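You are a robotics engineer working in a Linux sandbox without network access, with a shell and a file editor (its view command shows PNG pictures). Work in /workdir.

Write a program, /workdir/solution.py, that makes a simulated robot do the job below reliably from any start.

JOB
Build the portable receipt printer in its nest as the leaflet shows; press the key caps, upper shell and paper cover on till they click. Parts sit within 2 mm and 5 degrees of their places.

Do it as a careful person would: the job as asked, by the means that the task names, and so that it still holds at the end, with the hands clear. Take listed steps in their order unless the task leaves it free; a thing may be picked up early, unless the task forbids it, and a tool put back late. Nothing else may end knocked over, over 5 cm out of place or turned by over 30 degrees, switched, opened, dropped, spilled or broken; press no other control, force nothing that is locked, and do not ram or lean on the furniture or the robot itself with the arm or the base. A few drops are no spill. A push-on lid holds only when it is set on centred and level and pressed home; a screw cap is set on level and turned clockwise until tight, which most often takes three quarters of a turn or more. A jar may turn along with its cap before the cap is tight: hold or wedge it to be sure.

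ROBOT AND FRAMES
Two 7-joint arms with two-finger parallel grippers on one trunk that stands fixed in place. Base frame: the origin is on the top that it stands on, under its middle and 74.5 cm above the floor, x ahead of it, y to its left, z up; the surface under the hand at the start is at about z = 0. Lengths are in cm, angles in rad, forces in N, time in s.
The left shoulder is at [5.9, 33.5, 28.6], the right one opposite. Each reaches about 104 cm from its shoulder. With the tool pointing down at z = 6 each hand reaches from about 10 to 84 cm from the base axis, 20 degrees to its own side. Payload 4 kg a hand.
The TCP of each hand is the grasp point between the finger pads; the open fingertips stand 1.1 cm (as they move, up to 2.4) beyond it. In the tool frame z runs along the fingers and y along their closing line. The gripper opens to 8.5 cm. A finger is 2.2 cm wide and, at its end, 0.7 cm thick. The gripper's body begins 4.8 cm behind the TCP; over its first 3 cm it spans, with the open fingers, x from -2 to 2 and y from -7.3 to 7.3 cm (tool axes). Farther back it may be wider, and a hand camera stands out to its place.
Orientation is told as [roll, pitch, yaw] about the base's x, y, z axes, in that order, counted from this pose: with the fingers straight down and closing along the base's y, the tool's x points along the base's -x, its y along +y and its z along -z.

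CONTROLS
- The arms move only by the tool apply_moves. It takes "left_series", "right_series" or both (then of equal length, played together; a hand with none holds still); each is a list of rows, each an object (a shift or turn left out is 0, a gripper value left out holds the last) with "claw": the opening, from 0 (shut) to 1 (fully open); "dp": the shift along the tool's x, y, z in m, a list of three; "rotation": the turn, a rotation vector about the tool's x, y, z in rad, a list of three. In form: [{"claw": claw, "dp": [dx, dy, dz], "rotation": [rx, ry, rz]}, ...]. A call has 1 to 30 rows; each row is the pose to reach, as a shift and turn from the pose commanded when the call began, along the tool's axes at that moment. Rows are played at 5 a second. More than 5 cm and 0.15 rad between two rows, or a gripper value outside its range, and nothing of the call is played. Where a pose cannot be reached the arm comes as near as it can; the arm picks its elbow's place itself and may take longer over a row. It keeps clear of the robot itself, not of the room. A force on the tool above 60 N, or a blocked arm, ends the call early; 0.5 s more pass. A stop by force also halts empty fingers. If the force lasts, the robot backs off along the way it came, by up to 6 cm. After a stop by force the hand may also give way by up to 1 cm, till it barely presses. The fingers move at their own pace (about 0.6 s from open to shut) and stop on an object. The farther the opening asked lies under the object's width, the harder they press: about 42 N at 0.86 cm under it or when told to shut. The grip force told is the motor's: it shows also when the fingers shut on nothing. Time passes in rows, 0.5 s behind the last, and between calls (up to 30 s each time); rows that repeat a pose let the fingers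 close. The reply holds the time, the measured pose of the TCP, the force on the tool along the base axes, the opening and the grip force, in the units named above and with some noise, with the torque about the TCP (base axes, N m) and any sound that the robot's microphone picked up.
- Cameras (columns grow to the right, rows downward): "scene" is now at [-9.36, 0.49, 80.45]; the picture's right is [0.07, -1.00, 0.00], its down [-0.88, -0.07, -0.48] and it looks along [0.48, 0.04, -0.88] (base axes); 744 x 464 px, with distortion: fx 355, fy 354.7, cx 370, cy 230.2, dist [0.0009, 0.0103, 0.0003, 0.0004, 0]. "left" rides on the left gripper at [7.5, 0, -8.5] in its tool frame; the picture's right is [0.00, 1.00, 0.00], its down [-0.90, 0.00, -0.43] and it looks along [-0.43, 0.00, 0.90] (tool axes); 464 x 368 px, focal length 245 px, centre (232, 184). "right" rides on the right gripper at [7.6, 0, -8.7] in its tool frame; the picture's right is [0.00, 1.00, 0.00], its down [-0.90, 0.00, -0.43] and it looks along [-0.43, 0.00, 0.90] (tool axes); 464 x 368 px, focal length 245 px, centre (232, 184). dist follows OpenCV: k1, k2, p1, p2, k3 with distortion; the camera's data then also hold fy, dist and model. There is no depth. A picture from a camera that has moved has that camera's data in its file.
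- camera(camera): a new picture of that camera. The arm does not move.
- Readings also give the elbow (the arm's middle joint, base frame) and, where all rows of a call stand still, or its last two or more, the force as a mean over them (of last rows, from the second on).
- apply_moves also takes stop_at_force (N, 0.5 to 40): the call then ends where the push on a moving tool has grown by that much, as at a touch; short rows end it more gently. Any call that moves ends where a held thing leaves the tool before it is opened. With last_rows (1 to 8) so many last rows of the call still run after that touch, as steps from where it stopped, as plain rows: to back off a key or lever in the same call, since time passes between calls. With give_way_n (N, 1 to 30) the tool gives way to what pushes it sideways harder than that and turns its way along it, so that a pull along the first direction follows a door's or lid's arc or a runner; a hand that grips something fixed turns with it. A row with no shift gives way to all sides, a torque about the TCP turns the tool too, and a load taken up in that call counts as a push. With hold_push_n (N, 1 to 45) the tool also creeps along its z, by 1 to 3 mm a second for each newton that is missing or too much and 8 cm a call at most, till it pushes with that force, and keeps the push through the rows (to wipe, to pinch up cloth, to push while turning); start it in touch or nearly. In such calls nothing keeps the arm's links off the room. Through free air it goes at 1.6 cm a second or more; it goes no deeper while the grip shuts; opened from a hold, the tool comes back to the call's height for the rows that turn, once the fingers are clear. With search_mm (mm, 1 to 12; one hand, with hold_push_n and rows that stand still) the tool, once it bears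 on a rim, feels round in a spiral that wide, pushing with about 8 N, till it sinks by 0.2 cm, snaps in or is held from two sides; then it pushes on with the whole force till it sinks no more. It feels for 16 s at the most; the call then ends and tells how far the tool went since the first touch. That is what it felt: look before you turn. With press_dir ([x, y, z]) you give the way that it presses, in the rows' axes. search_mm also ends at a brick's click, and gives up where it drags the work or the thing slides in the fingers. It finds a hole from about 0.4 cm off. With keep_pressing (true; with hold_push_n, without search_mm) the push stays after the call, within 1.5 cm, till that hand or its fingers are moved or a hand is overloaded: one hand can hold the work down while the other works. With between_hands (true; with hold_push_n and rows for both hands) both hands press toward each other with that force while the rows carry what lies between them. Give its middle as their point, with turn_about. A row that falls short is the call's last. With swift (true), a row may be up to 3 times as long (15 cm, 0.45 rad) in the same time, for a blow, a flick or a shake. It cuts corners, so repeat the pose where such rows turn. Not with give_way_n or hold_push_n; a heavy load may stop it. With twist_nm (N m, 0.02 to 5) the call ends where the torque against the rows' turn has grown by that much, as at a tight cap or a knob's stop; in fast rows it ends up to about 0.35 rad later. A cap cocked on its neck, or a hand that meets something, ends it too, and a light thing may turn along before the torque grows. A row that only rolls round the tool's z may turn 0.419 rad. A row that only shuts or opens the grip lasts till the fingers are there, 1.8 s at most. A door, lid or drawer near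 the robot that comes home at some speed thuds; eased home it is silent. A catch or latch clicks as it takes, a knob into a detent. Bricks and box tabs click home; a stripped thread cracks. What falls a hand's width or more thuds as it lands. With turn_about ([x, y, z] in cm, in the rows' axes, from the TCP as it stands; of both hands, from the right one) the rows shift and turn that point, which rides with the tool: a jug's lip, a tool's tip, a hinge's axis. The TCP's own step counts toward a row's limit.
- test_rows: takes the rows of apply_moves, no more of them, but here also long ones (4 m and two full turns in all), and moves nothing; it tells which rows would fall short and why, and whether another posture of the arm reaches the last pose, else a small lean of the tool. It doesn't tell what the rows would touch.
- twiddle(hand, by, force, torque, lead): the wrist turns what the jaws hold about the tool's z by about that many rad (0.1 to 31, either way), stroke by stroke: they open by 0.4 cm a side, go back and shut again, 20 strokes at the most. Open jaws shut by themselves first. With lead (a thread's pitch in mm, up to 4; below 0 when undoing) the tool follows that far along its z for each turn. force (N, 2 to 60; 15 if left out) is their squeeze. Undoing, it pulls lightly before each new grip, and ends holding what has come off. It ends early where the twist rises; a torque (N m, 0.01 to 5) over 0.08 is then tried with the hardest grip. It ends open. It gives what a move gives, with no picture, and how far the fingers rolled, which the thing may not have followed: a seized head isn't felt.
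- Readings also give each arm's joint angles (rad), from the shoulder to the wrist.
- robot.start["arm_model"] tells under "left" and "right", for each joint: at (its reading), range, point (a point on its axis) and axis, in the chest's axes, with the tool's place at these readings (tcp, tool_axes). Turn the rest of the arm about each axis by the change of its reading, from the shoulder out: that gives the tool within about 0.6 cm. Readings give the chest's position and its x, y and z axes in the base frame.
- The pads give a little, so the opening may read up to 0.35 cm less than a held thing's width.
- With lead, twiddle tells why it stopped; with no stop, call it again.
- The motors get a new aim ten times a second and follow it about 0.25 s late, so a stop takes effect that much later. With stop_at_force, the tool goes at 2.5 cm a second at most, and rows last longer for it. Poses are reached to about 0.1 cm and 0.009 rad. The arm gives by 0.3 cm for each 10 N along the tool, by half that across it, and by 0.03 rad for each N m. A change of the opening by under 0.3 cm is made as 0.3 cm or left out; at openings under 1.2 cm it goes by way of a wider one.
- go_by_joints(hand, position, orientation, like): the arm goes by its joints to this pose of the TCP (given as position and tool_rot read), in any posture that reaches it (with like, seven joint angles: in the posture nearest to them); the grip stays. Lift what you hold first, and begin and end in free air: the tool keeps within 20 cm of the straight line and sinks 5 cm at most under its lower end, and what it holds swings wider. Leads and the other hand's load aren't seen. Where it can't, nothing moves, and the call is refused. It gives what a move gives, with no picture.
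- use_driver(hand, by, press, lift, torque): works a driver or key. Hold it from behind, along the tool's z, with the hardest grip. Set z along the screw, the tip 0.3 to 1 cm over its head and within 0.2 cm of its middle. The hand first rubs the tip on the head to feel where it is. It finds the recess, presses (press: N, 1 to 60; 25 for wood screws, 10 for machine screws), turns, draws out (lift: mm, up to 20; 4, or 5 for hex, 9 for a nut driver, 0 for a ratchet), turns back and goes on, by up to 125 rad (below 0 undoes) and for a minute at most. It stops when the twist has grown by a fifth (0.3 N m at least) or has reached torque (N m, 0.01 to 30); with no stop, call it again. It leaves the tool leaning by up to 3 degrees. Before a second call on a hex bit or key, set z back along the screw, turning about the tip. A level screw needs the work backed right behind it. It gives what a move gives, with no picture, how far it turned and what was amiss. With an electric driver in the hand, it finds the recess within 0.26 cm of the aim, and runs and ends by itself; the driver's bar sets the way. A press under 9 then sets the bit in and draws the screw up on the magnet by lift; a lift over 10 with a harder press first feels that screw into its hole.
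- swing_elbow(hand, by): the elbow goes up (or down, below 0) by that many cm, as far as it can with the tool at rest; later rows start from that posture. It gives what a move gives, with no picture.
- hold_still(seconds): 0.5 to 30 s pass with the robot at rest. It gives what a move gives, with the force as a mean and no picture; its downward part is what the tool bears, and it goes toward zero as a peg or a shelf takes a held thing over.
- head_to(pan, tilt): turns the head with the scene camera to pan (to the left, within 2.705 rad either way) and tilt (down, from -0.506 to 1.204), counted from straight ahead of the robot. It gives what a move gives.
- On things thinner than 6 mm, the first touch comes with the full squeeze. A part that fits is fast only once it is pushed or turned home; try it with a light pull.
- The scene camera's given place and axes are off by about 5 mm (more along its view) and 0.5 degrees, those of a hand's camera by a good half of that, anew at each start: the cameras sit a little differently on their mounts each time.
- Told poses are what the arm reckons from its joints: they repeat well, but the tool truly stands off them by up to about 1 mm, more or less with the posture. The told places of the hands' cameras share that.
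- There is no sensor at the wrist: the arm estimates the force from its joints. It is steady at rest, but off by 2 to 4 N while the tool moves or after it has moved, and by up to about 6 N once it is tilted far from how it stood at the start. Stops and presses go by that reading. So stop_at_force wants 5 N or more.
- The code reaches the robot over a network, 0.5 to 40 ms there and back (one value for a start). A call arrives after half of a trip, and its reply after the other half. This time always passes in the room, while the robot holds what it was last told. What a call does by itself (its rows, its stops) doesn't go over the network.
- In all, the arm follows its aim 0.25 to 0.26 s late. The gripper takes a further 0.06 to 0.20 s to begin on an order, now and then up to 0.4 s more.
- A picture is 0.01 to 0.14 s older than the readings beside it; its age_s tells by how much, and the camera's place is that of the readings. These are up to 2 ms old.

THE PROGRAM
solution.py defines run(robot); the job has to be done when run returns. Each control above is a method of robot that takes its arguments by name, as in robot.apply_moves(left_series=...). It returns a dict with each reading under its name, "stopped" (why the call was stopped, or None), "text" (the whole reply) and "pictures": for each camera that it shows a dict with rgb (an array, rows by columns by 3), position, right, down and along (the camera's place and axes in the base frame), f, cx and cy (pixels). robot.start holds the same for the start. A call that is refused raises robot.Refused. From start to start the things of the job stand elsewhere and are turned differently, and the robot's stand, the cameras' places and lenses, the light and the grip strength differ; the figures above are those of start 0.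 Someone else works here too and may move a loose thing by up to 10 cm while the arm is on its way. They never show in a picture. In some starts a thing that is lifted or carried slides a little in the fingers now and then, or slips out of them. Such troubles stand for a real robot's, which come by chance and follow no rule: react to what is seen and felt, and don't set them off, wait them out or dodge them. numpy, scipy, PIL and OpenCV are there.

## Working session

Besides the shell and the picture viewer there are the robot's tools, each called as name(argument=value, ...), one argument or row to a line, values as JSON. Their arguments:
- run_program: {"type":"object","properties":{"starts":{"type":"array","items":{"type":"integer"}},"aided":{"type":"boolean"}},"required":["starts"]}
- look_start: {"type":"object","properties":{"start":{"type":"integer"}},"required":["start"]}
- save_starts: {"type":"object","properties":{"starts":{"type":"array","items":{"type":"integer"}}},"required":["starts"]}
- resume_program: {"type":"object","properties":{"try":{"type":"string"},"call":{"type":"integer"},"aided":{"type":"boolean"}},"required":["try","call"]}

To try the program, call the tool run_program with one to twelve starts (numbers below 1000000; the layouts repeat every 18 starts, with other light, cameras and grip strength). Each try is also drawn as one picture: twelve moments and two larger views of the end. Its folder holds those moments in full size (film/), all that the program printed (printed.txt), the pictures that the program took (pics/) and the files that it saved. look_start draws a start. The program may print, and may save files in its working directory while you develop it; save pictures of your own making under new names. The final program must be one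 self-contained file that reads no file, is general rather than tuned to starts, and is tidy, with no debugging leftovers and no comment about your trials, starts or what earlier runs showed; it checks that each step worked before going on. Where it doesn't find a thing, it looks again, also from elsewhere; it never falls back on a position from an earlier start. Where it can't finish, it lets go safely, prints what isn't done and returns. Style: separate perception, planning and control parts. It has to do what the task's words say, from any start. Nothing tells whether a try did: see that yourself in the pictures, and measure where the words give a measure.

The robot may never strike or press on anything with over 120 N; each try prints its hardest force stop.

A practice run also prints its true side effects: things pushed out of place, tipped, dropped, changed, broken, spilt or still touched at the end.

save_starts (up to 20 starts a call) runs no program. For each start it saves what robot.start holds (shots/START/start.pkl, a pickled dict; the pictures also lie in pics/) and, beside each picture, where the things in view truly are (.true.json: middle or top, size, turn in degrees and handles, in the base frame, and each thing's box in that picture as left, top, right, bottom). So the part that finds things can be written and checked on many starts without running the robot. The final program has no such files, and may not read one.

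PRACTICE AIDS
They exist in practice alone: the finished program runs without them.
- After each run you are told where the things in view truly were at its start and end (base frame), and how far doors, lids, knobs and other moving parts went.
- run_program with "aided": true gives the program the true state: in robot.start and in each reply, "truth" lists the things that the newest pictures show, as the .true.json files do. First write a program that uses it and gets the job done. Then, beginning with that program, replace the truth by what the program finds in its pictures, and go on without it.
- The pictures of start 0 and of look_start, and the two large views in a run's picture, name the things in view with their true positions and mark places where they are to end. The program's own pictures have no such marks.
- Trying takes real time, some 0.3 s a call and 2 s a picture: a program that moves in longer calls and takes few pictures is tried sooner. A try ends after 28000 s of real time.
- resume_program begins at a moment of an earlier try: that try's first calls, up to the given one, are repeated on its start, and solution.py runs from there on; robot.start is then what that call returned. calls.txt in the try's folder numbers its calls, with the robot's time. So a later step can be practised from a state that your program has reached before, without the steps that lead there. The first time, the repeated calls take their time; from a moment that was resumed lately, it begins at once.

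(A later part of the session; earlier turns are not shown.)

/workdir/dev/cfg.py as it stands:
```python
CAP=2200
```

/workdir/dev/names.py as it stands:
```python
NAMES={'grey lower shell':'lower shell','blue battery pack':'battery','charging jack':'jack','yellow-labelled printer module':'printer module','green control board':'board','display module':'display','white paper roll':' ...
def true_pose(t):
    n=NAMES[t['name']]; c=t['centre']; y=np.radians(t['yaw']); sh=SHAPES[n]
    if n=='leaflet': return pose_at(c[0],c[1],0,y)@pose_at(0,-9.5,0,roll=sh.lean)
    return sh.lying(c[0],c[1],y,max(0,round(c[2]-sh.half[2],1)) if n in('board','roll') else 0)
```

```bash
cd /workdir; cat src/f_job.py
```

```text
# ======================================================================== the job

GOOD_FIT, CLEAR_FIT = 0.42, 0.5
LANDMARKS = ("nest", "upper shell", "lower shell", "board", "printer module", "battery")
# How far a thing may be from where it is expected: along and about the three axes.
IN_NEST = np.array([0.15, 0.15, 0.02, 0.002, 0.002, 0.012])
IN_SEAT = np.array([0.2, 0.2, 0.1, 0.01, 0.01, 0.03])
IN_HAND = np.array([0.25, 0.06, 0.15, 0.004, 0.04, 0.012])


class Lookout:
    """Keeps the places of the things up to date, and goes looking for those that are missing."""

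    def __init__(self, robot, planner, mover):
        self.robot, self.planner, self.mover = robot, planner, mover
        self.things, self.bench = planner.things, planner.bench
        self.seated = []
        self.sure = set()           # the things that a hand camera has seen where they are thought to be
        self.fallen = set()         # the parts that may not be standing level
        self.leads = {}             # other places where the head camera may have seen a thing
        self.overview = None

    @property
    def due(self):
        """The parts that are not in their seats, in the order of the leaflet."""
        return [name for name in STEPS if name not in self.seated]

    @property
    def loose(self):
        return [name for name in self.due if name in self.things]

    def around(self, point, reach, *skipped):
        """The things near a point, as (shape, pose) pairs."""
        return [(SHAPES[name], pose) for name, pose in self.things.items() if name not in (*skipped, "board rest")
                and np.linalg.norm(pose[:2, 3] - point[:2]) < reach + SHAPES[name].radius]

    def beside(self, name):
        return self.around(self.things[name][:3, 3], SHAPES[name].radius + 4, name)

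    # ---- with the head camera

    def read_overview(self, picture):
        """Takes the things that have no place yet from a picture of the whole bench."""
        view = View(picture)
        view.hide_spheres(TRUNK)
        for arm in self.mover.arms.values():
            view.hide_spheres(np.concatenate([arm.spheres, arm.limb.column]))
        view.balance(np.array([25.0, 0, 0]), 45)
        for name in SEARCH_ORDER:
            if name not in self.things and (name == "nest" or "nest" in self.things):
                finds = [find for find in sightings(view, name, self.things) if name not in STEPS or self.may_lie(name, find[1])]
                self.leads[name] = [pose[:3, 3] for _, pose in finds[:4]]
                if finds and finds[0][0] > (0.2 if name in STEPS else 0.25):
                    self.things[name] = finds[0][1]
            if name in TALL and name in self.things:
                view.hidden |= view.outlines([(SHAPES[name], self.things[name])])
            if name == TALL[-1] and "leaflet" in self.things:
                view.hidden |= view.outlines([(BACKGROUND, levelled(self.things["leaflet"], 0))])
        self.bench.add(view)
        self.mover.fence()
        self.overview = view

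    def look_round(self, pan):
        self.robot.head_to(pan=float(pan), tilt=1.15)
        self.read_overview(self.robot.camera(camera="scene")["pictures"]["scene"])

    def survey(self):
        """Finds the nest and the room, measures how the hand cameras sit, and has a close look at each part."""
        self.read_overview(self.robot.start["pictures"]["scene"])
        for arm in self.mover.arms.values():
            arm.raise_elbow()
        for pan in (0.0, 0.9, -0.9):
            if "nest" not in self.things:
                self.look_round(pan)
        if "nest" not in self.things:
            raise Trouble("the nest is nowhere to be seen")
        self.bench.supports += list(placed(self.things["nest"], [(-30, 20, 0), (30, 20, 0)]))
        for arm in self.mover.arms.values():
            self.calibrate(arm)
        if not any("nest" in self.sure or self.inspect_nest() for _ in range(4)):
            raise Trouble("the nest can't be made out")
        for name in sorted(STEPS, key=lambda name: name not in self.things):
            if name not in self.sure:
                self.find(name)

    # ---- with the hand cameras

    def views_round(self, arm, point, height, dearest):
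        """Pictures of a point from three sides, if the hand can take them all at a cost below the given one."""
        windings = (1.4, PI, 2 * PI - 1.4)[::1 if arm.polar[3] < PI else -1]
        choices = [self.planner.viewpoints(arm.side, point, height + rise, winding) for winding, rise in zip(windings, (0, 7.5, 0))]
        if not all(tools and tools[0][0] < dearest for tools in choices):
            return []
        return [arm.look() for tools in choices if any(self.mover.visit(arm, tool) for _, tool in tools[:3])]

    def calibrate(self, arm):
        """Finds how the hand's camera sits, from three views of a large thing."""
        for name in (name for name in LANDMARKS if name in self.things):
            views = self.views_round(arm, self.things[name][:3, 3], 9.5, 4)
            if len(views) < 3:
                continue
            twist, found = calibrate(views, SHAPES[name], self.things[name], 0.3 if name == "nest" else PI, self.beside(name))
            if found.quality > 0.55:
                arm.mount = twisted(arm.mount, twist)
                self.settle(name, found.pose)
                if name == "nest" and facing(views, found.pose) is not found.pose:
                    self.things["nest"] = facing(views, found.pose)
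                    self.things["leaflet"] = leaflet_pose(self.overview, self.things["nest"])
                    self.mover.fence()
                self.refresh(views[1])
                return

    def inspect_nest(self):
        shape, guess = SHAPES["nest"], self.things["nest"]
        view = self.view_of(guess[:3, 3])
        found = view and best_fit(view, shape, matches(view, shape, guess, 2.5, 0.2), self.beside("nest"))
        if found and found.quality > CLEAR_FIT:
            self.settle("nest", levelled(found.pose, 0.0))
        return "nest" in self.sure

    def settle(self, name, pose):
        """Notes where a hand camera has seen a thing. The first such thing shows how far the head camera is off."""
        if not self.sure and name in self.things:
            error = (pose - self.things[name])[:3, 3] * [1, 1, 0]
            self.things.update({other: shifted(place, error) for other, place in self.things.items()})
            self.overview.camera = shifted(self.overview.camera, error)
        self.things[name] = pose
        self.sure.add(name)
        self.bench.supports.append(pose[:3, 3])
        if name == "board" and pose[2, 3] > 1 and "board rest" not in self.things:
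            self.things["board rest"] = raised(pose, -pose[2, 3])

    def may_lie(self, name, pose):
        """Whether there is room for a thing at a pose. The leaflet's pictures and its lower edge can look like parts."""
        x, y, _ = placed(inverse(levelled(self.things["leaflet"], 0)), pose[:3, 3])
        gaps = (thing_gap(name, pose, other, self.things[other]) for other in self.sure - {name} if other in self.things)
        return y < (14 if abs(x) > 22 else -1.5) and all(gap > -0.35 for gap in gaps)

    def spot(self, view, name, point, reach=12.0):
        """Looks in a picture for a loose thing near a point, and notes its pose. Tells how well it fits, else 0."""
        shape, others = SHAPES[name], self.around(point, reach + 4, name, *set(STEPS) - self.sure)
        fits = [best_fit(view, shape, search(view, shape, point, reach, others), others)]
        if name in self.things:
            fits.append(best_fit(view, shape, [(1.0, self.things[name])], others))
        fits = [found for found in fits if found.count > 9]
        if name in self.sure and name in self.things:
            again = fit(view, shape, self.things[name], others)
            fits += [again] * int(again.count > 6 and offset(shape, self.things[name], again.pose)[0] < 0.4)
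        fits = [found for found in fits
                if found.quality > CLEAR_FIT and view.share(shape, found.pose) > 0.45 and self.may_lie(name, found.pose)]
        best = max(fits, key=lambda found: found.quality, default=Fit(None, 0.0, 0))
        if fits:
            self.settle(name, best.pose)
        return best.quality

    def refresh(self, view, skip=None):
        """Checks the loose things that should be in full view, and follows those that have been moved."""
        self.bench.add(view)
        for name in (*self.loose, "cradle"):
            shape, pose = SHAPES[name], self.things.get(name)
            if name in (skip, *self.fallen) or pose is None or view.share(shape, pose) < 0.9 or view.depth(pose[:3, 3]) > 30:
                continue
            if name not in self.sure or fit(view, shape, pose, self.beside(name)).quality < GOOD_FIT:
                if not self.spot(view, name, pose[:3, 3], 12.0 if name in self.sure else 4.0):
                    self.sure.discard(name)

    def has_moved(self, view, name):
        shape, pose = SHAPES[name], self.things[name]
        found = fit(view, shape, pose, self.beside(name))
        return found.quality < 0.3 or np.abs(placed(found.pose, shape.corners) - placed(pose, shape.corners)).max() > 0.25

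    def view_of(self, point):
        """A picture of a point of the bench from the hand that gets there best. One that is there already turns."""
        choices = []
        for arm in self.mover.arms.values():
            distance, winding = np.linalg.norm(arm.tool[:2, 3] - point[:2]), arm.polar[3]
            winding += np.copysign(2.0, PI - winding) * (distance < 7)
            viewpoints = self.planner.viewpoints(arm.side, point, 15, winding)[:3]
            choices += [(cost + 0.04 * distance, arm, tool) for cost, tool in viewpoints]
        for _, arm, tool in sorted(choices, key=first):
            if self.mover.visit(arm, tool):
                return arm.look()

    def haunts(self, name):
        """Points at which to look for a part: where it was, where the head camera may see it, and then everywhere."""
        last = self.things.get(name, self.things["nest"])[:3, 3]
        if name in self.things:
            yield from (last, last)
            del self.things[name]
        for pan in (None, np.arctan2(last[1], last[0] + 16)):
            if pan is not None:
                self.mover.withdraw(last)
                self.look_round(pan)
            yield from (point for point in self.leads.pop(name, []) if np.linalg.norm(point - last) > 4)
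            self.things.pop(name, None)
        yield from self.planner.sweep(last)

    def lose(self, name):
        """Notes that a part has fallen or been knocked, near where it was."""
        self.sure.discard(name)
        self.fallen.add(name)

    def is_buried(self, name, pose):
        """Whether a part at a pose would have its middle inside another thing."""
        return self.planner.bench_gap((SHAPES[name].middle[None], np.zeros((1, 3))), pose, name) < -0.25

    def nooks(self, name, point):
        """Points that cover the inside of the open printer, if a part that was lost at the point may have got there."""
        nest, is_open = self.things["nest"], "lower shell" in self.seated and "upper shell" not in self.seated
        likely = is_open and SHAPES[name].radius < 2.5 and np.linalg.norm(point - nest[:3, 3]) < 15
        return list(placed(nest, list(product((-2, 2), (-5, 0, 5), (0,))))) * int(likely)

    def examine(self, name, points, reach):
        """Finds from three sides how a part lies near one of the points. It may have toppled, or rest on other things."""
        shape, middle, views = SHAPES[name], np.mean(points, axis=0), []
        top = max(self.planner.top_near(point, reach + shape.radius, name) for point in points)
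        arms = sorted(self.mover.arms.values(), key=lambda arm: np.linalg.norm(arm.tool[:2, 3] - middle[:2]))
        for dearest, arm in product((4, np.inf), arms):
            views += self.views_round(arm, middle, max(top + 6, 9.5), dearest) if len(views) < 2 else []
        fits = [any_pose(views, shape, point, reach, top, self.around(point, reach + 4, name)) for point in points if len(views) > 1]
        found = max((found for found in fits if not self.is_buried(name, found.pose)), key=lambda found: found.quality, default=None)
        if not found or found.quality < GOOD_FIT:
            return False
        level = levelled(found.pose, min(shape.rests, key=lambda rest: abs(rest - found.pose[2, 3])))
        if np.abs(placed(level, shape.corners) - placed(found.pose, shape.corners))[:, 2].max() < 0.3:
            self.fallen.discard(name)
        self.things[name] = found.pose if name in self.fallen else level
        self.sure.add(name)
        return True

    def retrieve(self, view, name, point, quality, dropped_here):
        """Makes sure of a fallen part, which the picture shows standing level with the given quality."""
        shape = SHAPES[name]
        if quality and (quality > 0.65 and len(shape.lies) == 1 or not self.examine(name, [self.things[name][:3, 3]], 1.0)):
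            self.fallen.discard(name)
        if quality or dropped_here and self.in_bay(view, name):
            return True
        finds = search(view, shape, point, 14.0, self.around(point, 18, name))[:1]
        leads = [([pose[:3, 3]], 1.5) for score, pose in finds if score > (0.08 if dropped_here else 0.2)]
        leads += [([point], 2.5), (self.nooks(name, point), 2.2)] * dropped_here
        return any(points and self.examine(name, points, reach + 0.2 * shape.radius) for points, reach in leads)

    def find(self, name):
        """Looks for a loose part till a hand camera has seen it clearly."""
        self.sure.discard(name)
        for count, point in enumerate(self.haunts(name)):
            view = self.view_of(point)
            if view:
                found = self.spot(view, name, point, 14.0)
                self.refresh(view, name)
                if self.retrieve(view, name, point, found, count == 0) if name in self.fallen else found:
                    return True
        return False

    # ---- at the nest

    def in_hand(self, arm):
        """The arm's load as it is known, or as a picture shows it where it has clearly slid in the fingers."""
        name, pose, grip = arm.load
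        shape, expected = SHAPES[name], arm.tool @ pose
        if shape.hides_in_hand:
            return arm.load
        view, others, tips = arm.look(), self.around(expected[:3, 3], 12), arm.tool @ pose_at(z=fingertip(grip.width))
        for doubt, least in ((1.0, 0.55), (2.5, 0.6)):
            found = fit(view, shape, expected, others, doubt * IN_HAND, tips)
            if found.quality > least and found.count > 40:
                shift, angle = offset(shape, expected, found.pose)
                return Load(name, inverse(arm.tool) @ found.pose, grip) if shift > 0.25 or angle > 0.04 else arm.load
        return arm.load

    def align(self, view, *bodies):
< truncated lines 274-350 >
...  self.busy_side = None
        self.previewed = None, None

    # ---- choosing what to do

    def plans(self, name, due):
        """The plans for a part, the best first. One that is due goes to its seat; after a fall rather by way of the bench."""
        def cost(plan):
            arm = self.arms[plan.side]
            return plan.cost + 0.2 * abs(arm.limb.polar(plan.pick)[3] - arm.polar[3]) + (plan.side != self.busy_side)

        seatings = self.planner.seatings(name) if due else []
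        plans = [plan._replace(cost=plan.cost + 30 * (name in self.lookout.fallen))
                 for plan in self.planner.direct(name, self.things[name], seatings)]
        if min(map(cost, plans), default=np.inf) > 8 and (seatings or not due):
            plans += [plan._replace(cost=plan.cost + 4) for plan in self.planner.staged(name, seatings)]
        best = {}
        for plan in sorted(plans, key=cost):
            best.setdefault((plan.side, plan.pick.tobytes()), plan)
        return list(best.values())[:8]

    def next_part(self, name):
        """The part to take in hand now: the one that is due, or one that is in its way."""
        for other in self.lookout.loose:
            if other != name and thing_gap(name, self.planner.seat_of(name), other, self.things[other]) < 0.3:
                return other
        if not self.plans(name, True):
            for gap, other in self.planner.neighbours(name, self.lookout.loose):
                if gap < 4 and self.plans(other, False):
                    return other
        return name

    # ---- taking a part

    def prepared(self, plan):
        """Whether a part's host has been measured by the hand that is to seat it, held much as it will be then."""
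        side, put = self.previewed
        return not plan.final or (side == plan.side and np.linalg.norm(twist_between(put, plan.goal @ plan.hold)[3:]) < 0.8)

    def prepare(self, name, plan):
        arm, put = self.arms[plan.side], plan.goal @ plan.hold
        if not self.prepared(plan) and self.mover.visit(arm, arm.above(raised(put, 3.0)), later=[arm.above(plan.pick)]):
            view = arm.look()
            self.lookout.measure_host(view, SHAPES[name].seat.host)
            self.lookout.review(view)
            self.previewed = plan.side, put
        return self.prepared(plan)

    def approach(self, name, due):
        """Brings the fingers close over the part and makes sure how it lies. Gives the plan for it."""
        seen_from, unseen, self.previewed = None, 0, (None, None)
        for _ in range(6):
            plans = self.plans(name, due)
            for plan in plans:
                arm = self.arms[plan.side]
                twist = twist_between(arm.tool, arm.above(plan.pick))
                if (seen_from is arm and np.linalg.norm(twist[:3]) < 2.0 and np.linalg.norm(twist[3:]) < 0.25
                        and plan.cost < plans[0].cost + 2 and self.prepared(plan)):
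                    return plan
            for plan in plans:
                arm = self.arms[plan.side]
                hover, later = arm.above(plan.pick), [arm.above(plan.goal @ plan.hold)]
                opening = self.planner.widest(plan.side, hover, plan.opening)
                if self.prepare(name, plan) and self.mover.visit(arm, hover, opening, [(plan.pick, plan.opening)], later):
                    break
                self.planner.failures.append(plan.pick)
            else:
                if name in self.lookout.fallen or not plans:
                    self.drag_clear(name)
                raise Trouble(f"no hand can get at the {name}")
            self.busy_side = arm.side
            if name in self.lookout.fallen or unseen > 1:       # such a part has been measured from elsewhere
                return plan
            view = arm.look()
            seen_from = arm if self.lookout.spot(view, name, self.things[name][:3, 3]) else None
            self.lookout.refresh(view, name)
            unseen += not seen_from
            if not seen_from and not self.lookout.find(name):
                break
        raise Trouble(f"the {name} is not where it was seen")

    def take(self, name, plan):
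        arm, top = self.arms[plan.side], placed(self.things[name], SHAPES[name].corners)[:, 2].max()
        clearance = top + 0.8 - ground_gap(plan.pick, plan.opening)
        arm.go((arm.above(plan.pick), 2), (raised(plan.pick, max(clearance, 2.5)), 1.2, plan.opening))
        self.planner.failures.append(plan.pick)
        if name not in self.lookout.fallen and self.lookout.has_moved(arm.look(), name):
            raise Trouble(f"the {name} has moved")
        if not arm.go((plan.pick, 0.5), stop_at_force=8):
            self.lookout.lose(name)
            raise Trouble(f"the fingers met something beside the {name}")
        arm.set_opening(plan.grip.width - 0.9)
        if not -0.45 < arm.opening - plan.grip.width < 0.25:
            arm.set_opening(plan.opening)
            self.lookout.lose(name)
            raise Trouble(f"the fingers did not close on the {name} as they should")
        self.planner.failures.pop()
        self.lookout.fallen.discard(name)
        off = twist_between(plan.pick, arm.tool) * [1, 0, 1, 0, 1, 0]
        arm.load = Load(name, inverse(twisted(plan.hold, off)), plan.grip)
        del self.things[name]
        arm.rise()
        self.check_load(arm)

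    def drag_clear(self, name):
        """Drags a part that no hand can grip away from the printer's side."""
        for _, side, tool, shift in self.planner.drags(name):
            arm = self.arms[side]
            if self.mover.visit(arm, arm.above(tool), 0.0, [(tool, None), (shifted(tool, shift), None)]):
                arm.go((raised(tool, 0.8), 1.5))
                arm.go((raised(tool, fingertip(0) + 0.2 - tool[2, 3]), 0.25), stop_at_force=6)
                arm.go((shifted(arm.aim, shift), 0.4), hold_push_n=6)
                arm.rise()
                self.things[name] = shifted(self.things[name], shift)
                return self.lookout.lose(name)

    def check_load(self, arm):
        if arm.opening < arm.load.grip.width - 0.55 or "left the" in (arm.readings["stopped"] or ""):
            name = arm.load.name
            self.things[name], arm.load = levelled(arm.tool @ arm.load.pose, 0.0), None
            self.lookout.lose(name)
            raise Trouble(f"the {name} slipped out of the fingers")

    def carry(self, arm, hover, put):
        """Takes the part in the hand to a pose from which it can go on to `put`. Tells whether it got there."""
        self.check_load(arm)
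        self.mover.make_room(arm, [hover, arm.above(put)])
        arrived = self.mover.travel(arm, hover, then=[(arm.above(put), None), (put, None)])
        self.check_load(arm)
        return arrived

    # ---- putting it down

    def let_go(self, arm, spare):
        name, pose, grip = arm.load
        self.things[name], arm.load = arm.tool @ pose, None
        hover = arm.above(arm.aim)
        arm.go((arm.aim, 1, max(grip.width + spare, 1.3)), (raised(arm.aim, 1.2), 0.7), (hover, 2.5), (hover, 1, FULL_OPENING))

    def set_down(self, arm):
        """Sets the part in the hand down on the bench; one that is due where it can be taken on to its seat."""
        name, pose, grip = arm.load
        held = [Plan(0.0, arm.side, grip, inverse(pose), arm.opening, arm.tool, None, False)]
        seatings = self.planner.seatings(name) if name == self.lookout.due[0] else []
        plans = self.planner.via_bench(name, held, seatings) or self.planner.via_bench(name, held)
        for plan in plans[:8]:
            put = plan.goal @ plan.hold
            if self.carry(arm, arm.above(put), put):
                arm.go((raised(put, 2.0), 1.5), (raised(put, 1.2), 0.4))
                self.check_load(arm)
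                depth = max(ground_gap(put, grip.width) + 0.5, 0.8)     # if the part has slid up, the fingers feel the bench
                if not arm.go((raised(put, -depth), 0.25), stop_at_force=6):
                    self.let_go(arm, 1.0)
                    self.things[name] = levelled(plan.goal, 0.0)
                    if plan.goal[2, 2] < 0.995 or plan.goal[2, 3] > 0.3:
                        self.lookout.lose(name)
                    return
                arm.rise()
        raise Trouble(f"there is no way to set the {name} down")

    def free_hands(self):
        """Lifts the hands clear, and sets down what they hold."""
        for arm in self.arms.values():
            try:
                arm.rise()
                if arm.load:
                    self.check_load(arm)
                    self.set_down(arm)
            except Trouble:
                pass

    # ---- seating it

    def line_up(self, arm, turn):
        """Brings the part up to the nest and checks how it sits in the hand; gives the tool's pose that seats it."""
        name, pose, grip = arm.load
        goal = raised(self.planner.seat_of(name) @ turn, grip.release)
        put = goal @ inverse(pose)
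        if not any(self.carry(arm, porch, put) for porch in self.planner.porches(arm.side, arm.load, arm.tool, arm.above(put))):
            self.planner.failures.append(put)
            raise Trouble(f"there is no way to bring the {name} to its place")
        arm.load = self.lookout.in_hand(arm)
        return goal @ inverse(arm.load.pose)

    def lower_into(self, arm, put, search):
        """Lowers the part into its guides, feeling for them if it lands on a rim. Tells whether it went home."""
        shape, release, clicks = SHAPES[arm.load.name], arm.load.grip.release, arm.clicks
        seat, gate = shape.seat, shape.seat.lead - release
        slack = 0.35 if seat.press or seat.clicks else max(0.28, 0.35 * gate)
        least = arm.floor - CRUISE + self.planner.top_near(put[:3, 3], 14 + shape.radius) + 0.8
        entry = raised(put, max(least - put[2, 3], gate + 0.8))

        def deep():
            return arm.tool[2, 3] - put[2, 3] < slack

        def home():
            return arm.clicks > clicks if seat.clicks else deep()

        arm.go((entry, 2.5), (entry, 1), (entry, 1), (raised(put, gate + 0.8), 1.5), (raised(put, gate + 0.4), 0.25))
        self.check_load(arm)
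        arm.go((raised(put, gate + 0.3), 0.2), (raised(put, 0 if release else -0.6), 0.2), stop_at_force=6)
        self.check_load(arm)
        if not home() and deep():
            arm.push(12)
        if not home():
            arm.push(16 if seat.clicks else 8, search_mm=search)
            arm.relax()
            if shape.hides_in_hand:     # it may have slid unseen: below the rim of its guides is deep enough
                slack = max(slack, min(gate - 0.2, 0.65))
        self.check_load(arm)
        return home()

    def press_home(self, arm, name):
        """Presses on a part with shut fingers. Tells whether it clicked."""
        spot, clicks = placed(self.things[name], SHAPES[name].seat.press), arm.clicks
        tips = placed(arm.aim, [(x, 0, fingertip(0)) for x in (-1.1, 1.1)])
        tool = shifted(arm.aim, spot - [*tips.mean(0)[:2], tips[:, 2].min()])
        arm.go((arm.above(tool), 3, 0.0), (raised(tool, 1.0), 1.5))
        arm.go((raised(tool, -0.5), 0.25), stop_at_force=6)
        for force in (20, 30, 42):
            if arm.clicks == clicks:
                arm.push(force)
        arm.rise()
        arm.set_opening(FULL_OPENING)
        return arm.clicks > clicks

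    def insert(self, name, plan):
        arm, seat = self.arms[plan.side], SHAPES[name].seat
        turn, clicks = pose_at(yaw=heading(plan.goal) - heading(self.planner.seat_of(name))), arm.clicks
        for search in (3, 6):
            if self.lower_into(arm, self.line_up(arm, turn), search):
                break
            arm.rise()
        else:
            raise Trouble(f"the {name} does not go into its place")
        self.let_go(arm, 0.5)
        if seat.press and arm.clicks == clicks and not self.press_home(arm, name):
            self.lookout.lose(name)
            raise Trouble(f"the {name} does not click")
        if not self.lookout.confirm(arm, name, turn) and arm.clicks == clicks:
            self.lookout.lose(name)
            raise Trouble(f"the {name} did not stay in its place")
        self.seated.append(name)

    # ---- the whole

    def locate(self, name):
        if name not in self.lookout.sure and not self.lookout.find(name):
            raise Missing(f"the {name} is nowhere to be seen")

    def settled(self, name):
        """Counts a part as mounted that needs no press and has come to lie in its seat."""
        seat, home = SHAPES[name].seat, self.planner.seat_near(name)
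        if home is not None and not seat.clicks and not seat.press:
            self.things[name] = levelled(self.things[name], home[2, 3])
            self.lookout.fallen.discard(name)
            self.seated.append(name)
        return name in self.seated

    def mount(self, name):
        """Tries to get a part into its seat till it is there, or till an earlier one has to be put back."""
        troubles = []
        self.planner.failures.clear()
        for _ in range(20):
            try:
                if name != self.lookout.due[0]:
                    return
                self.locate(name)
                if self.settled(name):
                    return
                part = self.next_part(name)
                self.locate(part)
                plan = self.approach(part, part == name)
                self.take(part, plan)
                if plan.final:
                    return self.insert(name, plan)
                self.set_down(self.arms[plan.side])
            except Trouble as trouble:
                troubles.append(trouble)
                self.free_hands()
                if sum(isinstance(t, Missing) for t in troubles) > 1 or any(arm.load for arm in self.arms.values()):
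                    break
        raise troubles[-1] if troubles else Trouble(f"the {name} could not be brought to its place")

    def finish(self):
        """Lowers what is still in a hand onto whatever is below it, and takes the hands away."""
        try:
            for arm in self.arms.values():
                if arm.load:
                    arm.go((raised(arm.aim, -arm.aim[2, 3]), 0.4), stop_at_force=6)
                    self.let_go(arm, 1.0)
            if "nest" in self.things:
                self.mover.withdraw(self.things["nest"][:3, 3])
        except Trouble as trouble:
            print(f"The hands are not clear: {trouble}.")

    def run(self):
        try:
            self.lookout.survey()
            for _ in range(2 * len(STEPS)):
                if self.lookout.due:
                    self.mount(self.lookout.due[0])
        except Exception as trouble:        # whatever it is, the hands have to let go
            print(f"Stopped: {trouble}.")
        self.finish()
        if self.lookout.due:
            print(f"Not mounted: {', '.join(self.lookout.due)}.")


def run(robot):
    Job(robot).run()
```

```bash
cd /workdir; sed -n 270,355p src/f_job.py; cat dev/mk.sh; cat dev/sum.sh; ls runs | tail -80 | tr '\n' ' '
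```

```text
                return Load(name, inverse(arm.tool) @ found.pose, grip) if shift > 0.25 or angle > 0.04 else arm.load
        return arm.load

    def align(self, view, *bodies):
        """Measures the nest together with all that is in it. The bodies, (shape, pose) pairs, may hide some of that."""
        nest, group = self.things["nest"], ["nest", *self.seated]
        riders = [(SHAPES[name], self.things[name]) for name in self.seated]
        found = fit(view, SHAPES["nest"], nest, [*bodies, *self.around(nest[:3, 3], 14, *group)], IN_NEST, riders=riders)
        if found.quality > GOOD_FIT:
            change = levelled(found.pose, nest[2, 3]) @ inverse(nest)
            self.things.update({name: change @ self.things[name] for name in group})

    def measure_host(self, view, host):
        self.align(view)
        found = fit(view, SHAPES[host], self.things[host], self.beside(host), 0.4 * IN_NEST)
        if found.quality > GOOD_FIT and found.count > 50:
            self.things[host] = levelled(found.pose, self.things[host][2, 3])

    def is_gone(self, view, name):
        """Whether a picture lacks the edges that a mounted part should show."""
        found = fit(view, SHAPES[name], self.things[name], self.beside(name), IN_SEAT)
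        return found.count >= 8 and found.quality < 0.4 * found.count / (found.count + 4)

    def review(self, view):
        """Makes sure that the parts which only rest in the open printer are still in their seats."""
        for name in self.seated if "upper shell" not in self.seated else ():
            if not SHAPES[name].seat.clicks and self.is_gone(view, name):
                if self.is_gone(self.view_of(self.things[name][:3, 3]) or view, name):
                    self.seated.remove(name)
                    self.lose(name)
                    raise Trouble(f"the {name} has left its place")

    def in_bay(self, view, name):
        """Whether a part lies sunk in its bay, where it shows no edges but only its bright top."""
        shape, seat = SHAPES[name], SHAPES[name].seat
        if seat.lead < shape.top or seat.host not in self.seated:
            return False
        home = self.planner.seat_of(name)
        top = view.project(placed(home, [(x * shape.half[0], 0, shape.top) for x in (-0.6, 0, 0.6)]))
        if np.linalg.norm((home - self.things[name])[:2, 3]) > 4 or sample(view.balanced, top).min() < 0.7:
            return False
        self.things[name] = home
        return True

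    def in_seat(self, view, name, turn):
        """Whether a part that has been let go is in its seat; None where the picture doesn't tell."""
        shape, seat = SHAPES[name], SHAPES[name].seat
        self.align(view, (shape, self.things.pop(name)))
        self.things[name] = wanted = self.things[seat.host] @ seat.pose @ turn
        if seat.lead > shape.top:
            return self.in_bay(view, name) or None
        found = fit(view, shape, wanted, self.beside(name), IN_SEAT)
        if found.quality < 0.58 * found.count / (found.count + 4) or found.count < 8:
            return False if found.quality < 0.5 and found.count > 60 else None
        shift, angle = offset(shape, wanted, found.pose)
        fits = shift < 0.3 and angle < 0.08
        self.things[name] = levelled(found.pose, wanted[2, 3]) if fits else found.pose
        return fits

    def confirm(self, arm, name, turn):
        """Checks a part that was felt to go home. It is believed to be there unless it is seen to be elsewhere."""
        view, point = arm.look(), self.things[name][:3, 3]
        verdict = self.in_seat(view, name, turn)
        if verdict is None:
            view = self.view_of(point) or view
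            verdict = self.in_seat(view, name, turn)
        if verdict is None:
            verdict = not self.spot(view, name, point, 14.0) or np.linalg.norm(self.things[name][:3, 3] - point) < 0.3
        return verdict


class Job:
    """Mounts the parts one by one."""

    def __init__(self, robot):
        self.things = {}
        self.planner = Planner(robot.start, self.things)
        self.mover = Mover(robot, self.planner)
        self.lookout = Lookout(robot, self.planner, self.mover)
        self.arms, self.seated = self.mover.arms, self.lookout.seated
        self.busy_side = None
        self.previewed = None, None

    # ---- choosing what to do

    def plans(self, name, due):
#!/bin/bash
cd /workdir
if [ "$1" = final ]; then cat src/[a-f]_*.py > solution.py; else cat src/[a-f]_*.py dev/tail.py > solution.py; fi
python3 -m py_compile solution.py && wc -l solution.py
#!/bin/bash
# summary of a batch
for d in /workdir/runs/$1_*; do echo "== $(basename $d) $(tail -1 $d/log.txt)"; awk '/^====/{s=$0} /TROUBLE|SLID|confirmed.*False|searc=|REFUSED|Traceback|Error|lowered False|limit at|left the|thud/{print "   ", s, "|", substr($0,1,170)}' $d/log.txt | head -${2:-12}; done
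032_start219 032_start220 032_start223 032_start241 033_start221 033_start222 033_start224 033_start225 033_start226 033_start227 033_start228 033_start229 033_start230 033_start259 034_start300 034_start301 034_start302 034_start303 034_start304 034_start305 034_start306 034_start307 034_start308 034_start309 034_start310 034_start311 035_start312 035_start313 035_start314 035_start315 035_start316 035_start317 035_start318 035_start319 035_start320 035_start321 035_start322 035_start323 036_start313 037_start313 038_start313 039_start313 040_start313 041_start324 041_start325 041_start326 041_start327 041_start328 041_start329 041_start330 041_start331 041_start332 041_start333 041_start334 041_start335 042_start336 042_start337 042_start338 042_start339 042_start340 042_start341 042_start342 042_start343 042_start344 042_start345 042_start346 042_start347 043_start341 044_start348 044_start349 044_start350 044_start351 044_start352 044_start353 044_start354 044_start355 044_start356 044_start357 044_start358 044_start359 
```

```bash
cd /workdir; cat dev/tail.py | head -120; cat dev/rep.py | head -80
```

```text
# ------------------------------------------------------------------------ dev harness
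import pickle, os, time, traceback
np.set_printoptions(precision=2, suppress=True, linewidth=200)
exec(open('/workdir/dev/names.py').read())
CFG = {}
exec(open('/workdir/dev/cfg.py').read(), CFG)
LOG = open('log.txt', 'w')
def log(*a):
    print(*a, file=LOG, flush=True)
class Spy:
    def __init__(s, r):
        s.r = r; s.start = r.start; s.Refused = r.Refused; s.n = CFG.get('CALL', 0); s.truth = {}; s.pics = 0; s.last = dict(r.start); s.note(r.start)
    def note(s, rep):
        for t in rep.get('truth') or []:
            s.truth[NAMES.get(t['name'], t['name'])] = t
    def __getattr__(s, k):
        def call(**kw):
            s.n += 1
            if s.last.get('clock', 0) > CFG.get('CAP', 1100): log('TROUBLE clock cap'); raise SystemExit
            try: rep = getattr(s.r, k)(**kw)
            except s.r.Refused as e: log('  [%d] REFUSED' % s.n, k, str(e)[:300]); raise
            s.note(rep); s.last.update({a: b for a, b in rep.items() if a != 'pictures'})
            if k in ('apply_moves', 'swing_elbow', 'go_by_joints'):
                side = kw.get('hand') or ('left' if 'left_series' in kw else 'right'); rows = kw.get(side + '_series', ())
                extra = [l for l in rep['text'].splitlines() if not l.startswith(('left_', 'right_', 'clock', 'chest', 'head', 'stopped in')) and 'joints allow a turn' not in l]
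                j = rep[side + '_joint angles']
                log('  [%d] %.1f %s %s %s' % (s.n, rep['clock'], side[0], 'n%d' % len(rows) if rows else k, ' '.join('%s=%s' % (a[:5], b) for a, b in kw.items() if 'series' not in a and rows)), rep[side + '_position'], 'yaw %.2f' % rep[side + '_tool_rot'][2], 'F', rep[side + '_wrist_force'], 'o', rep[side + '_opening'], 'j %.1f %.1f %.1f %.1f' % (j[0], j[1], j[2], j[6]), (rep['stopped'] or '').split('; the commanded')[0].replace('the force on the tool changed by as much as was asked', 'FORCE'), ' | '.join(extra)[:400])
            elif k == 'test_rows':
                if 'every row' not in rep['text']: log('  [%d] test' % s.n, rep['text'][:200].replace('\n', ' '))
            elif k == 'camera':
                s.pic = rep['pictures'][kw['camera']]; s.seen = rep.get('truth'); log('  [%d] picture %s #%d' % (s.n, kw['camera'], len(VIEWS))); s.pics += 1
            else: log('  [%d]' % s.n, k, kw)
            return rep
        return call
VIEWS = []
def shape_name(shape): return [n for n in SHAPES if SHAPES[n] is shape][0]
def vs_truth(n, pose):
    t = JOB.spy.truth.get(n); sh = SHAPES[n]
    if not t: return ''
    return 'vs truth %s %.1f%s' % (placed(pose, sh.middle) - t['centre'], np.degrees(wrapped((heading(pose) - np.radians(t['yaw'])) * sh.fold) / max(sh.fold, 1)), ' tilt %d' % t['tilt'] if t.get('tilt') and n != 'roll' else '')
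_fit = fit; DEPTH = [0]
def fit(view, shape, guess, *a, **k):
    f = _fit(view, shape, guess, *a, **k)
    if DEPTH[0] or not hasattr(view, 'rec'): return f
    n = shape_name(shape); d = twist_between(guess, f.pose)
    log('      fit %s q%.2f n%d' % (n, f.quality, f.count), d[:3], np.degrees(d[3:]).round(1), vs_truth(n, f.pose), '| guess', vs_truth(n, guess)[9:])
    view.rec['fits'].append((n, guess, f.pose, f.quality, [(shape_name(s), p) for s, p in (a[0] if a else ())], a[1:]))
    return f
_best_fit = best_fit
def best_fit(view, shape, *a, **k):
    DEPTH[0] += 1
    try: f = _best_fit(view, shape, *a, **k)
    finally: DEPTH[0] -= 1
    n = shape_name(shape); log('      best %s q%.2f n%d' % (n, f.quality, f.count), f.pose[:3, 3], vs_truth(n, f.pose) if f.count else '')
    return f
_any = any_pose
def any_pose(views, shape, point, reach, top, others):
    DEPTH[0] += 1; t = time.process_time()
    try: f = _any(views, shape, point, reach, top, others)
    finally: DEPTH[0] -= 1
    n = shape_name(shape); log('      ANY %s q%.2f n%d tilt %.0f z %.2f %.0fs' % (n, f.quality, f.count, np.degrees(np.arccos(np.clip(f.pose[2, 2], -1, 1))), f.pose[2, 3], time.process_time() - t), vs_truth(n, f.pose))
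    views[-1].rec['any'] = (n, [[r is v.rec for r in VIEWS].index(True) for v in views], point, reach, top, [(shape_name(s), p) for s, p in others], f.pose, f.quality, JOB.spy.truth.get(n))
    return f
_calibrate = calibrate
def calibrate(views, shape, *a):
    r = _calibrate(views, shape, *a); log('      calibrated on', shape_name(shape), r[0][:3], np.degrees(r[0][3:]), 'q%.2f' % r[1].quality, r[1].pose[:3, 3], '%.1f' % np.degrees(heading(r[1].pose))); return r
_look = Arm.look
def look(arm, *a, **k):
    v = _look(arm, *a, **k)
    v.rec = dict(pic=JOB.spy.pic, side=arm.side, tool=arm.tool, opening=arm.opening, mount=arm.mount, load=arm.load and (arm.load[0], arm.load[1], tuple(arm.load[2])), things=dict(JOB.things), seated=list(JOB.seated), truth=JOB.spy.seen, fits=[], call=JOB.spy.n, step=getattr(JOB, 'step', None))
    VIEWS.append(v.rec); return v
Arm.look = look
def show(x):
    if isinstance(x, Plan): return '%s cost %.1f grip %s open %.1f tilt %.2f final %s' % (x.side, x.cost, np.round(x.grip[:5], 2), x.opening, np.arccos(min(1, -x.pick[2, 2])), x.final)
    return x if isinstance(x, str) else x.side if isinstance(x, Arm) else str(x) if isinstance(x, np.ndarray) and x.shape == (3,) else ''
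def traced(cls, name):
    f = getattr(cls, name)
    def g(self, *a, **k):
        log('%s %s' % (name, ' '.join(map(show, a))))
        try: return f(self, *a, **k)
        except Trouble as t:
            if not hasattr(t, 'told'): t.told = 1; log('   TROUBLE in', name, t)
            raise
    setattr(cls, name, g)
for _c, _ns in ((Job, 'next_part approach take insert set_down free_hands press_home drag_clear'), (Lookout, 'calibrate find view_of look_round examine review'), (Mover, 'park withdraw')):
    for _n in _ns.split(): traced(_c, _n)
_ro = Lookout.read_overview
def read_overview(self, *a):
    t = time.process_time(); old = set(self.things); _ro(self, *a); log('overview %.0fs' % (time.process_time() - t))
    for n in SEARCH_ORDER:
        if n not in old: log('     ', n, self.things[n][:2, 3] if n in self.things else 'MISSING', vs_truth(n, self.things[n]) if n in self.things else '', len(self.leads.get(n, ())))
Lookout.read_overview = read_overview
_li = Job.lower_into
def lower_into(self, arm, put, *a):
    r = _li(self, arm, put, *a); d = twist_between(put, arm.tool); log('      lowered', r, d[:3], np.degrees(d[3:]).round(1)); return r
Job.lower_into = lower_into
_cf = Lookout.confirm
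def confirm(self, arm, name, turn):
    r = _cf(self, arm, name, turn); st = SHAPES[name].seat; d = twist_between(self.things[st.host] @ st.pose, self.things[name] @ inverse(turn)); log('      confirmed', name, r, d[:3], np.degrees(d[3:]).round(1)); return r
Lookout.confirm = confirm
_ih = Lookout.in_hand
def in_hand(self, arm):
    r = _ih(self, arm)
    if r is not arm.load: log('      SLID', (r.pose - arm.load.pose)[:3, 3])
    return r
Lookout.in_hand = in_hand
_mount = Job.mount
def mount(self, name):
    if name in self.seated: return
    self.step = name; L = self.lookout
    pickle.dump(dict(things=self.things, seated=self.seated, mounts={s: a.mount for s, a in self.arms.items()}, busy=self.busy_side, start={k: self.spy.start[k] for k in ('arm_model', 'chest axes', 'chest position')}, sure=L.sure, leads=L.leads, bare=L.bench.bare, supports=L.bench.supports, overview={k: v for k, v in L.overview.__dict__.items() if k not in ('known_slopes', 'rgb')}), open('state_%d.pkl' % self.spy.n, 'wb'))
    log('==== %s at call %d' % (name, self.spy.n))
    if name == CFG.get('STOP'): raise SystemExit
    try: return _mount(self, name)
    except Trouble: raise
    except Exception: log('TROUBLE CRASH', traceback.format_exc()); raise
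Job.mount = mount
if CFG.get('RESUME'):
class Ed:
    def __init__(s,p): s.p='/workdir/src/'+p; s.s=open(s.p).read()
    def __call__(s,a,b):
        assert s.s.count(a)==1,(s.s.count(a),a)
        s.s=s.s.replace(a,b); open(s.p,'w').write(s.s); return s
    def between(s,a,b,new):
        i=s.s.index(a); j=s.s.index(b,i) if b else len(s.s); s.s=s.s[:i]+new+s.s[j:]; open(s.p,'w').write(s.s); return s
```

```bash
cd /workdir; ls runs/042_start336 | tr '\n' ' '; sed -n 120,200p dev/tail.py; awk '/^==== printer module/,/^==== board/' runs/042_start336/log.txt | cut -c1-230
```

```text
calls.txt film film.png log.txt pics printed.txt solution.py state_108.pkl state_126.pkl state_146.pkl state_164.pkl state_181.pkl state_205.pkl state_222.pkl state_36.pkl state_54.pkl state_73.pkl state_90.pkl views.pkl if CFG.get('RESUME'):
    ST = pickle.load(open(CFG['RESUME'], 'rb'))
    def survey(self):
        self.things.update(ST['things']); self.seated += ST['seated']; JOB.busy_side = ST['busy']; self.sure |= ST['sure']; self.leads = ST['leads']; self.bench.bare = ST["bare"]; self.bench.supports = ST["supports"]
        self.overview = View.__new__(View); self.overview.__dict__.update(ST['overview'])
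        for s, a in JOB.arms.items(): a.mount = ST['mounts'][s]
        self.mover.fence()
    Lookout.survey = survey
if CFG.get('PATCH'): exec(open(CFG['PATCH']).read())
def run(robot):
    global JOB
    spy = Spy(robot)
    if CFG.get('RESUME'):
        now = spy.start if 'left_position' in spy.start else robot.hold_still(seconds=0.5)
        spy.start = dict(now, **ST['start']); spy.start['pictures'] = pickle.load(open('/workdir/shots/1/start.pkl', 'rb'))['pictures']
    JOB = Job(spy); JOB.spy = spy
    try: JOB.run()
    except SystemExit: pass
    except Exception: traceback.print_exc(); log(traceback.format_exc())
    finally:
        pickle.dump(VIEWS, open('views.pkl', 'wb')); log('END seated', len(JOB.seated), 'clock', spy.last.get('clock'), 'pics', spy.pics, 'cpu %.0f' % time.process_time())
==== printer module at call 90
next_part printer module
approach printer module 
  [92] 193.7 l n13  [35.46, 0.98, 11.03] yaw -3.14 F [-0.6, 1.3, -0.7] o 8.51 j 1.2 0.6 0.5 -0.5  
  [93] picture left #23
      fit nest q0.79 n273 [ 0.   -0.01  0.04] [ 0.  -0.1 -0.1]  | guess 
      fit lower shell q0.64 n152 [-0.01 -0.02  0.01] [-0.  -0.   0.1] vs truth [ 0.03 -0.01 -0.25] 0.1 | guess [ 0.05 -0.02 -0.26] 0.0
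review 
      fit lower shell q0.74 n151 [0.01 0.04 0.09] [ 0.1 -0.5  0.1] vs truth [ 0.06 -0.01 -0.17] 0.2 | guess [ 0.03 -0.01 -0.26] 0.1
      fit jack q0.78 n14 [ 0.01 -0.01  0.01] [-0.   0.   1.3] vs truth [-0.   -0.03  0.03] -0.3 | guess [ 0.   -0.04  0.01] -1.7
      fit battery q0.88 n28 [-0.   -0.04  0.13] [ 0.4  0.  -0. ] vs truth [-0.   -0.01  0.12] -0.1 | guess [-0.05 -0.01 -0.02] -0.1
  [95] 199.2 l n15  [41.73, 26.12, 9.0] yaw 1.25 F [-0.3, -1.6, -1.6] o 8.51 j 0.2 0.5 -0.0 1.7  
  [96] picture left #24
      best printer module q0.72 n60 [41.7  25.52  0.01] vs truth [ 0.01 -0.05 -0.02] -0.2
      best printer module q0.72 n60 [41.7  25.52  0.01] vs truth [ 0.01 -0.05 -0.03] -0.2
      fit printer module q0.72 n60 [0.1  0.05 0.01] [-0.   0.  -0.2] vs truth [ 0.01 -0.05 -0.03] -0.2 | guess [-0.1  -0.06 -0.04] 0.0
take printer module left cost 1.0 grip [0.   0.6  2.35 0.   7.1 ] open 8.5 tilt 0.00 final True
  [97] 202.8 l n4  [41.89, 26.1, 6.48] yaw 1.25 F [-0.6, -0.7, 0.1] o 8.51 j 0.2 0.5 -0.0 1.7  
  [98] picture left #25
      fit printer module q0.81 n64 [-0.01 -0.01  0.03] [ 0.  -0.   0.3] vs truth [-0.01 -0.06  0.  ] 0.1 | guess [ 0.01 -0.05 -0.02] -0.2
  [99] 204.6 l n5 stop_=8 [41.87, 26.11, 4.03] yaw 1.25 F [-0.8, 1.1, 0.7] o 8.51 j 0.2 0.6 -0.0 1.7  
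  [100] 206.2 l n2  [41.87, 26.11, 4.04] yaw 1.25 F [-1.4, 0.9, 0.3] o 7.07 j 0.2 0.6 -0.0 1.7  
  [101] 207.9 l n6  [41.88, 26.1, 10.68] yaw 1.25 F [-0.6, -0.1, -1.4] o 7.07 j 0.2 0.4 -0.0 1.7  
insert printer module left cost 1.0 grip [0.   0.6  2.35 0.   7.1 ] open 8.5 tilt 0.00 final True
  [103] 211.8 l n15  [45.44, 0.99, 10.51] yaw 3.14 F [-0.5, 1.7, -1.7] o 7.07 j 1.0 0.7 0.5 -0.4  
  [104] picture left #26
      fit printer module q0.68 n53 [-0.01 -0.06  0.15] [-1.1  0.  -0. ] vs truth [ 0.04 -0.01  0.09] -0.4 | guess [ 0.01 -0.01 -0.06] -0.3
  [105] 214.6 l n10  [35.46, 0.97, 7.21] yaw -3.14 F [-1.3, 0.8, -0.6] o 7.07 j 1.1 0.6 0.5 -0.4  
  [106] 218.1 l n15 stop_=6 [35.48, 0.95, 5.08] yaw -3.14 F [-2.1, 0.7, -1.1] o 7.07 j 1.1 0.7 0.4 -0.4 stopped in row 15 (left hand): FORCE 
      lowered True [ 0.03  0.05 -0.01] [-0.  -0.1 -0.1]
  [107] 220.2 l n6  [35.43, 1.03, 9.01] yaw -3.14 F [-1.2, 0.0, -2.1] o 8.47 j 1.1 0.6 0.5 -0.5  
  [108] picture left #27
      fit nest q0.79 n232 [-0.01 -0.    0.05] [ 0.  -0.1  0. ]  | guess 
      fit printer module q0.79 n52 [ 0.07 -0.02  0.11] [ 0.4 -0.   0.1] vs truth [-0.04 -0.02  0.01] 0.2 | guess [-0.07 -0.09 -0.1 ] 0.1
      confirmed printer module True [ 0.07 -0.02  0.  ] [0.  0.  0.1]
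==== board at call 108
```

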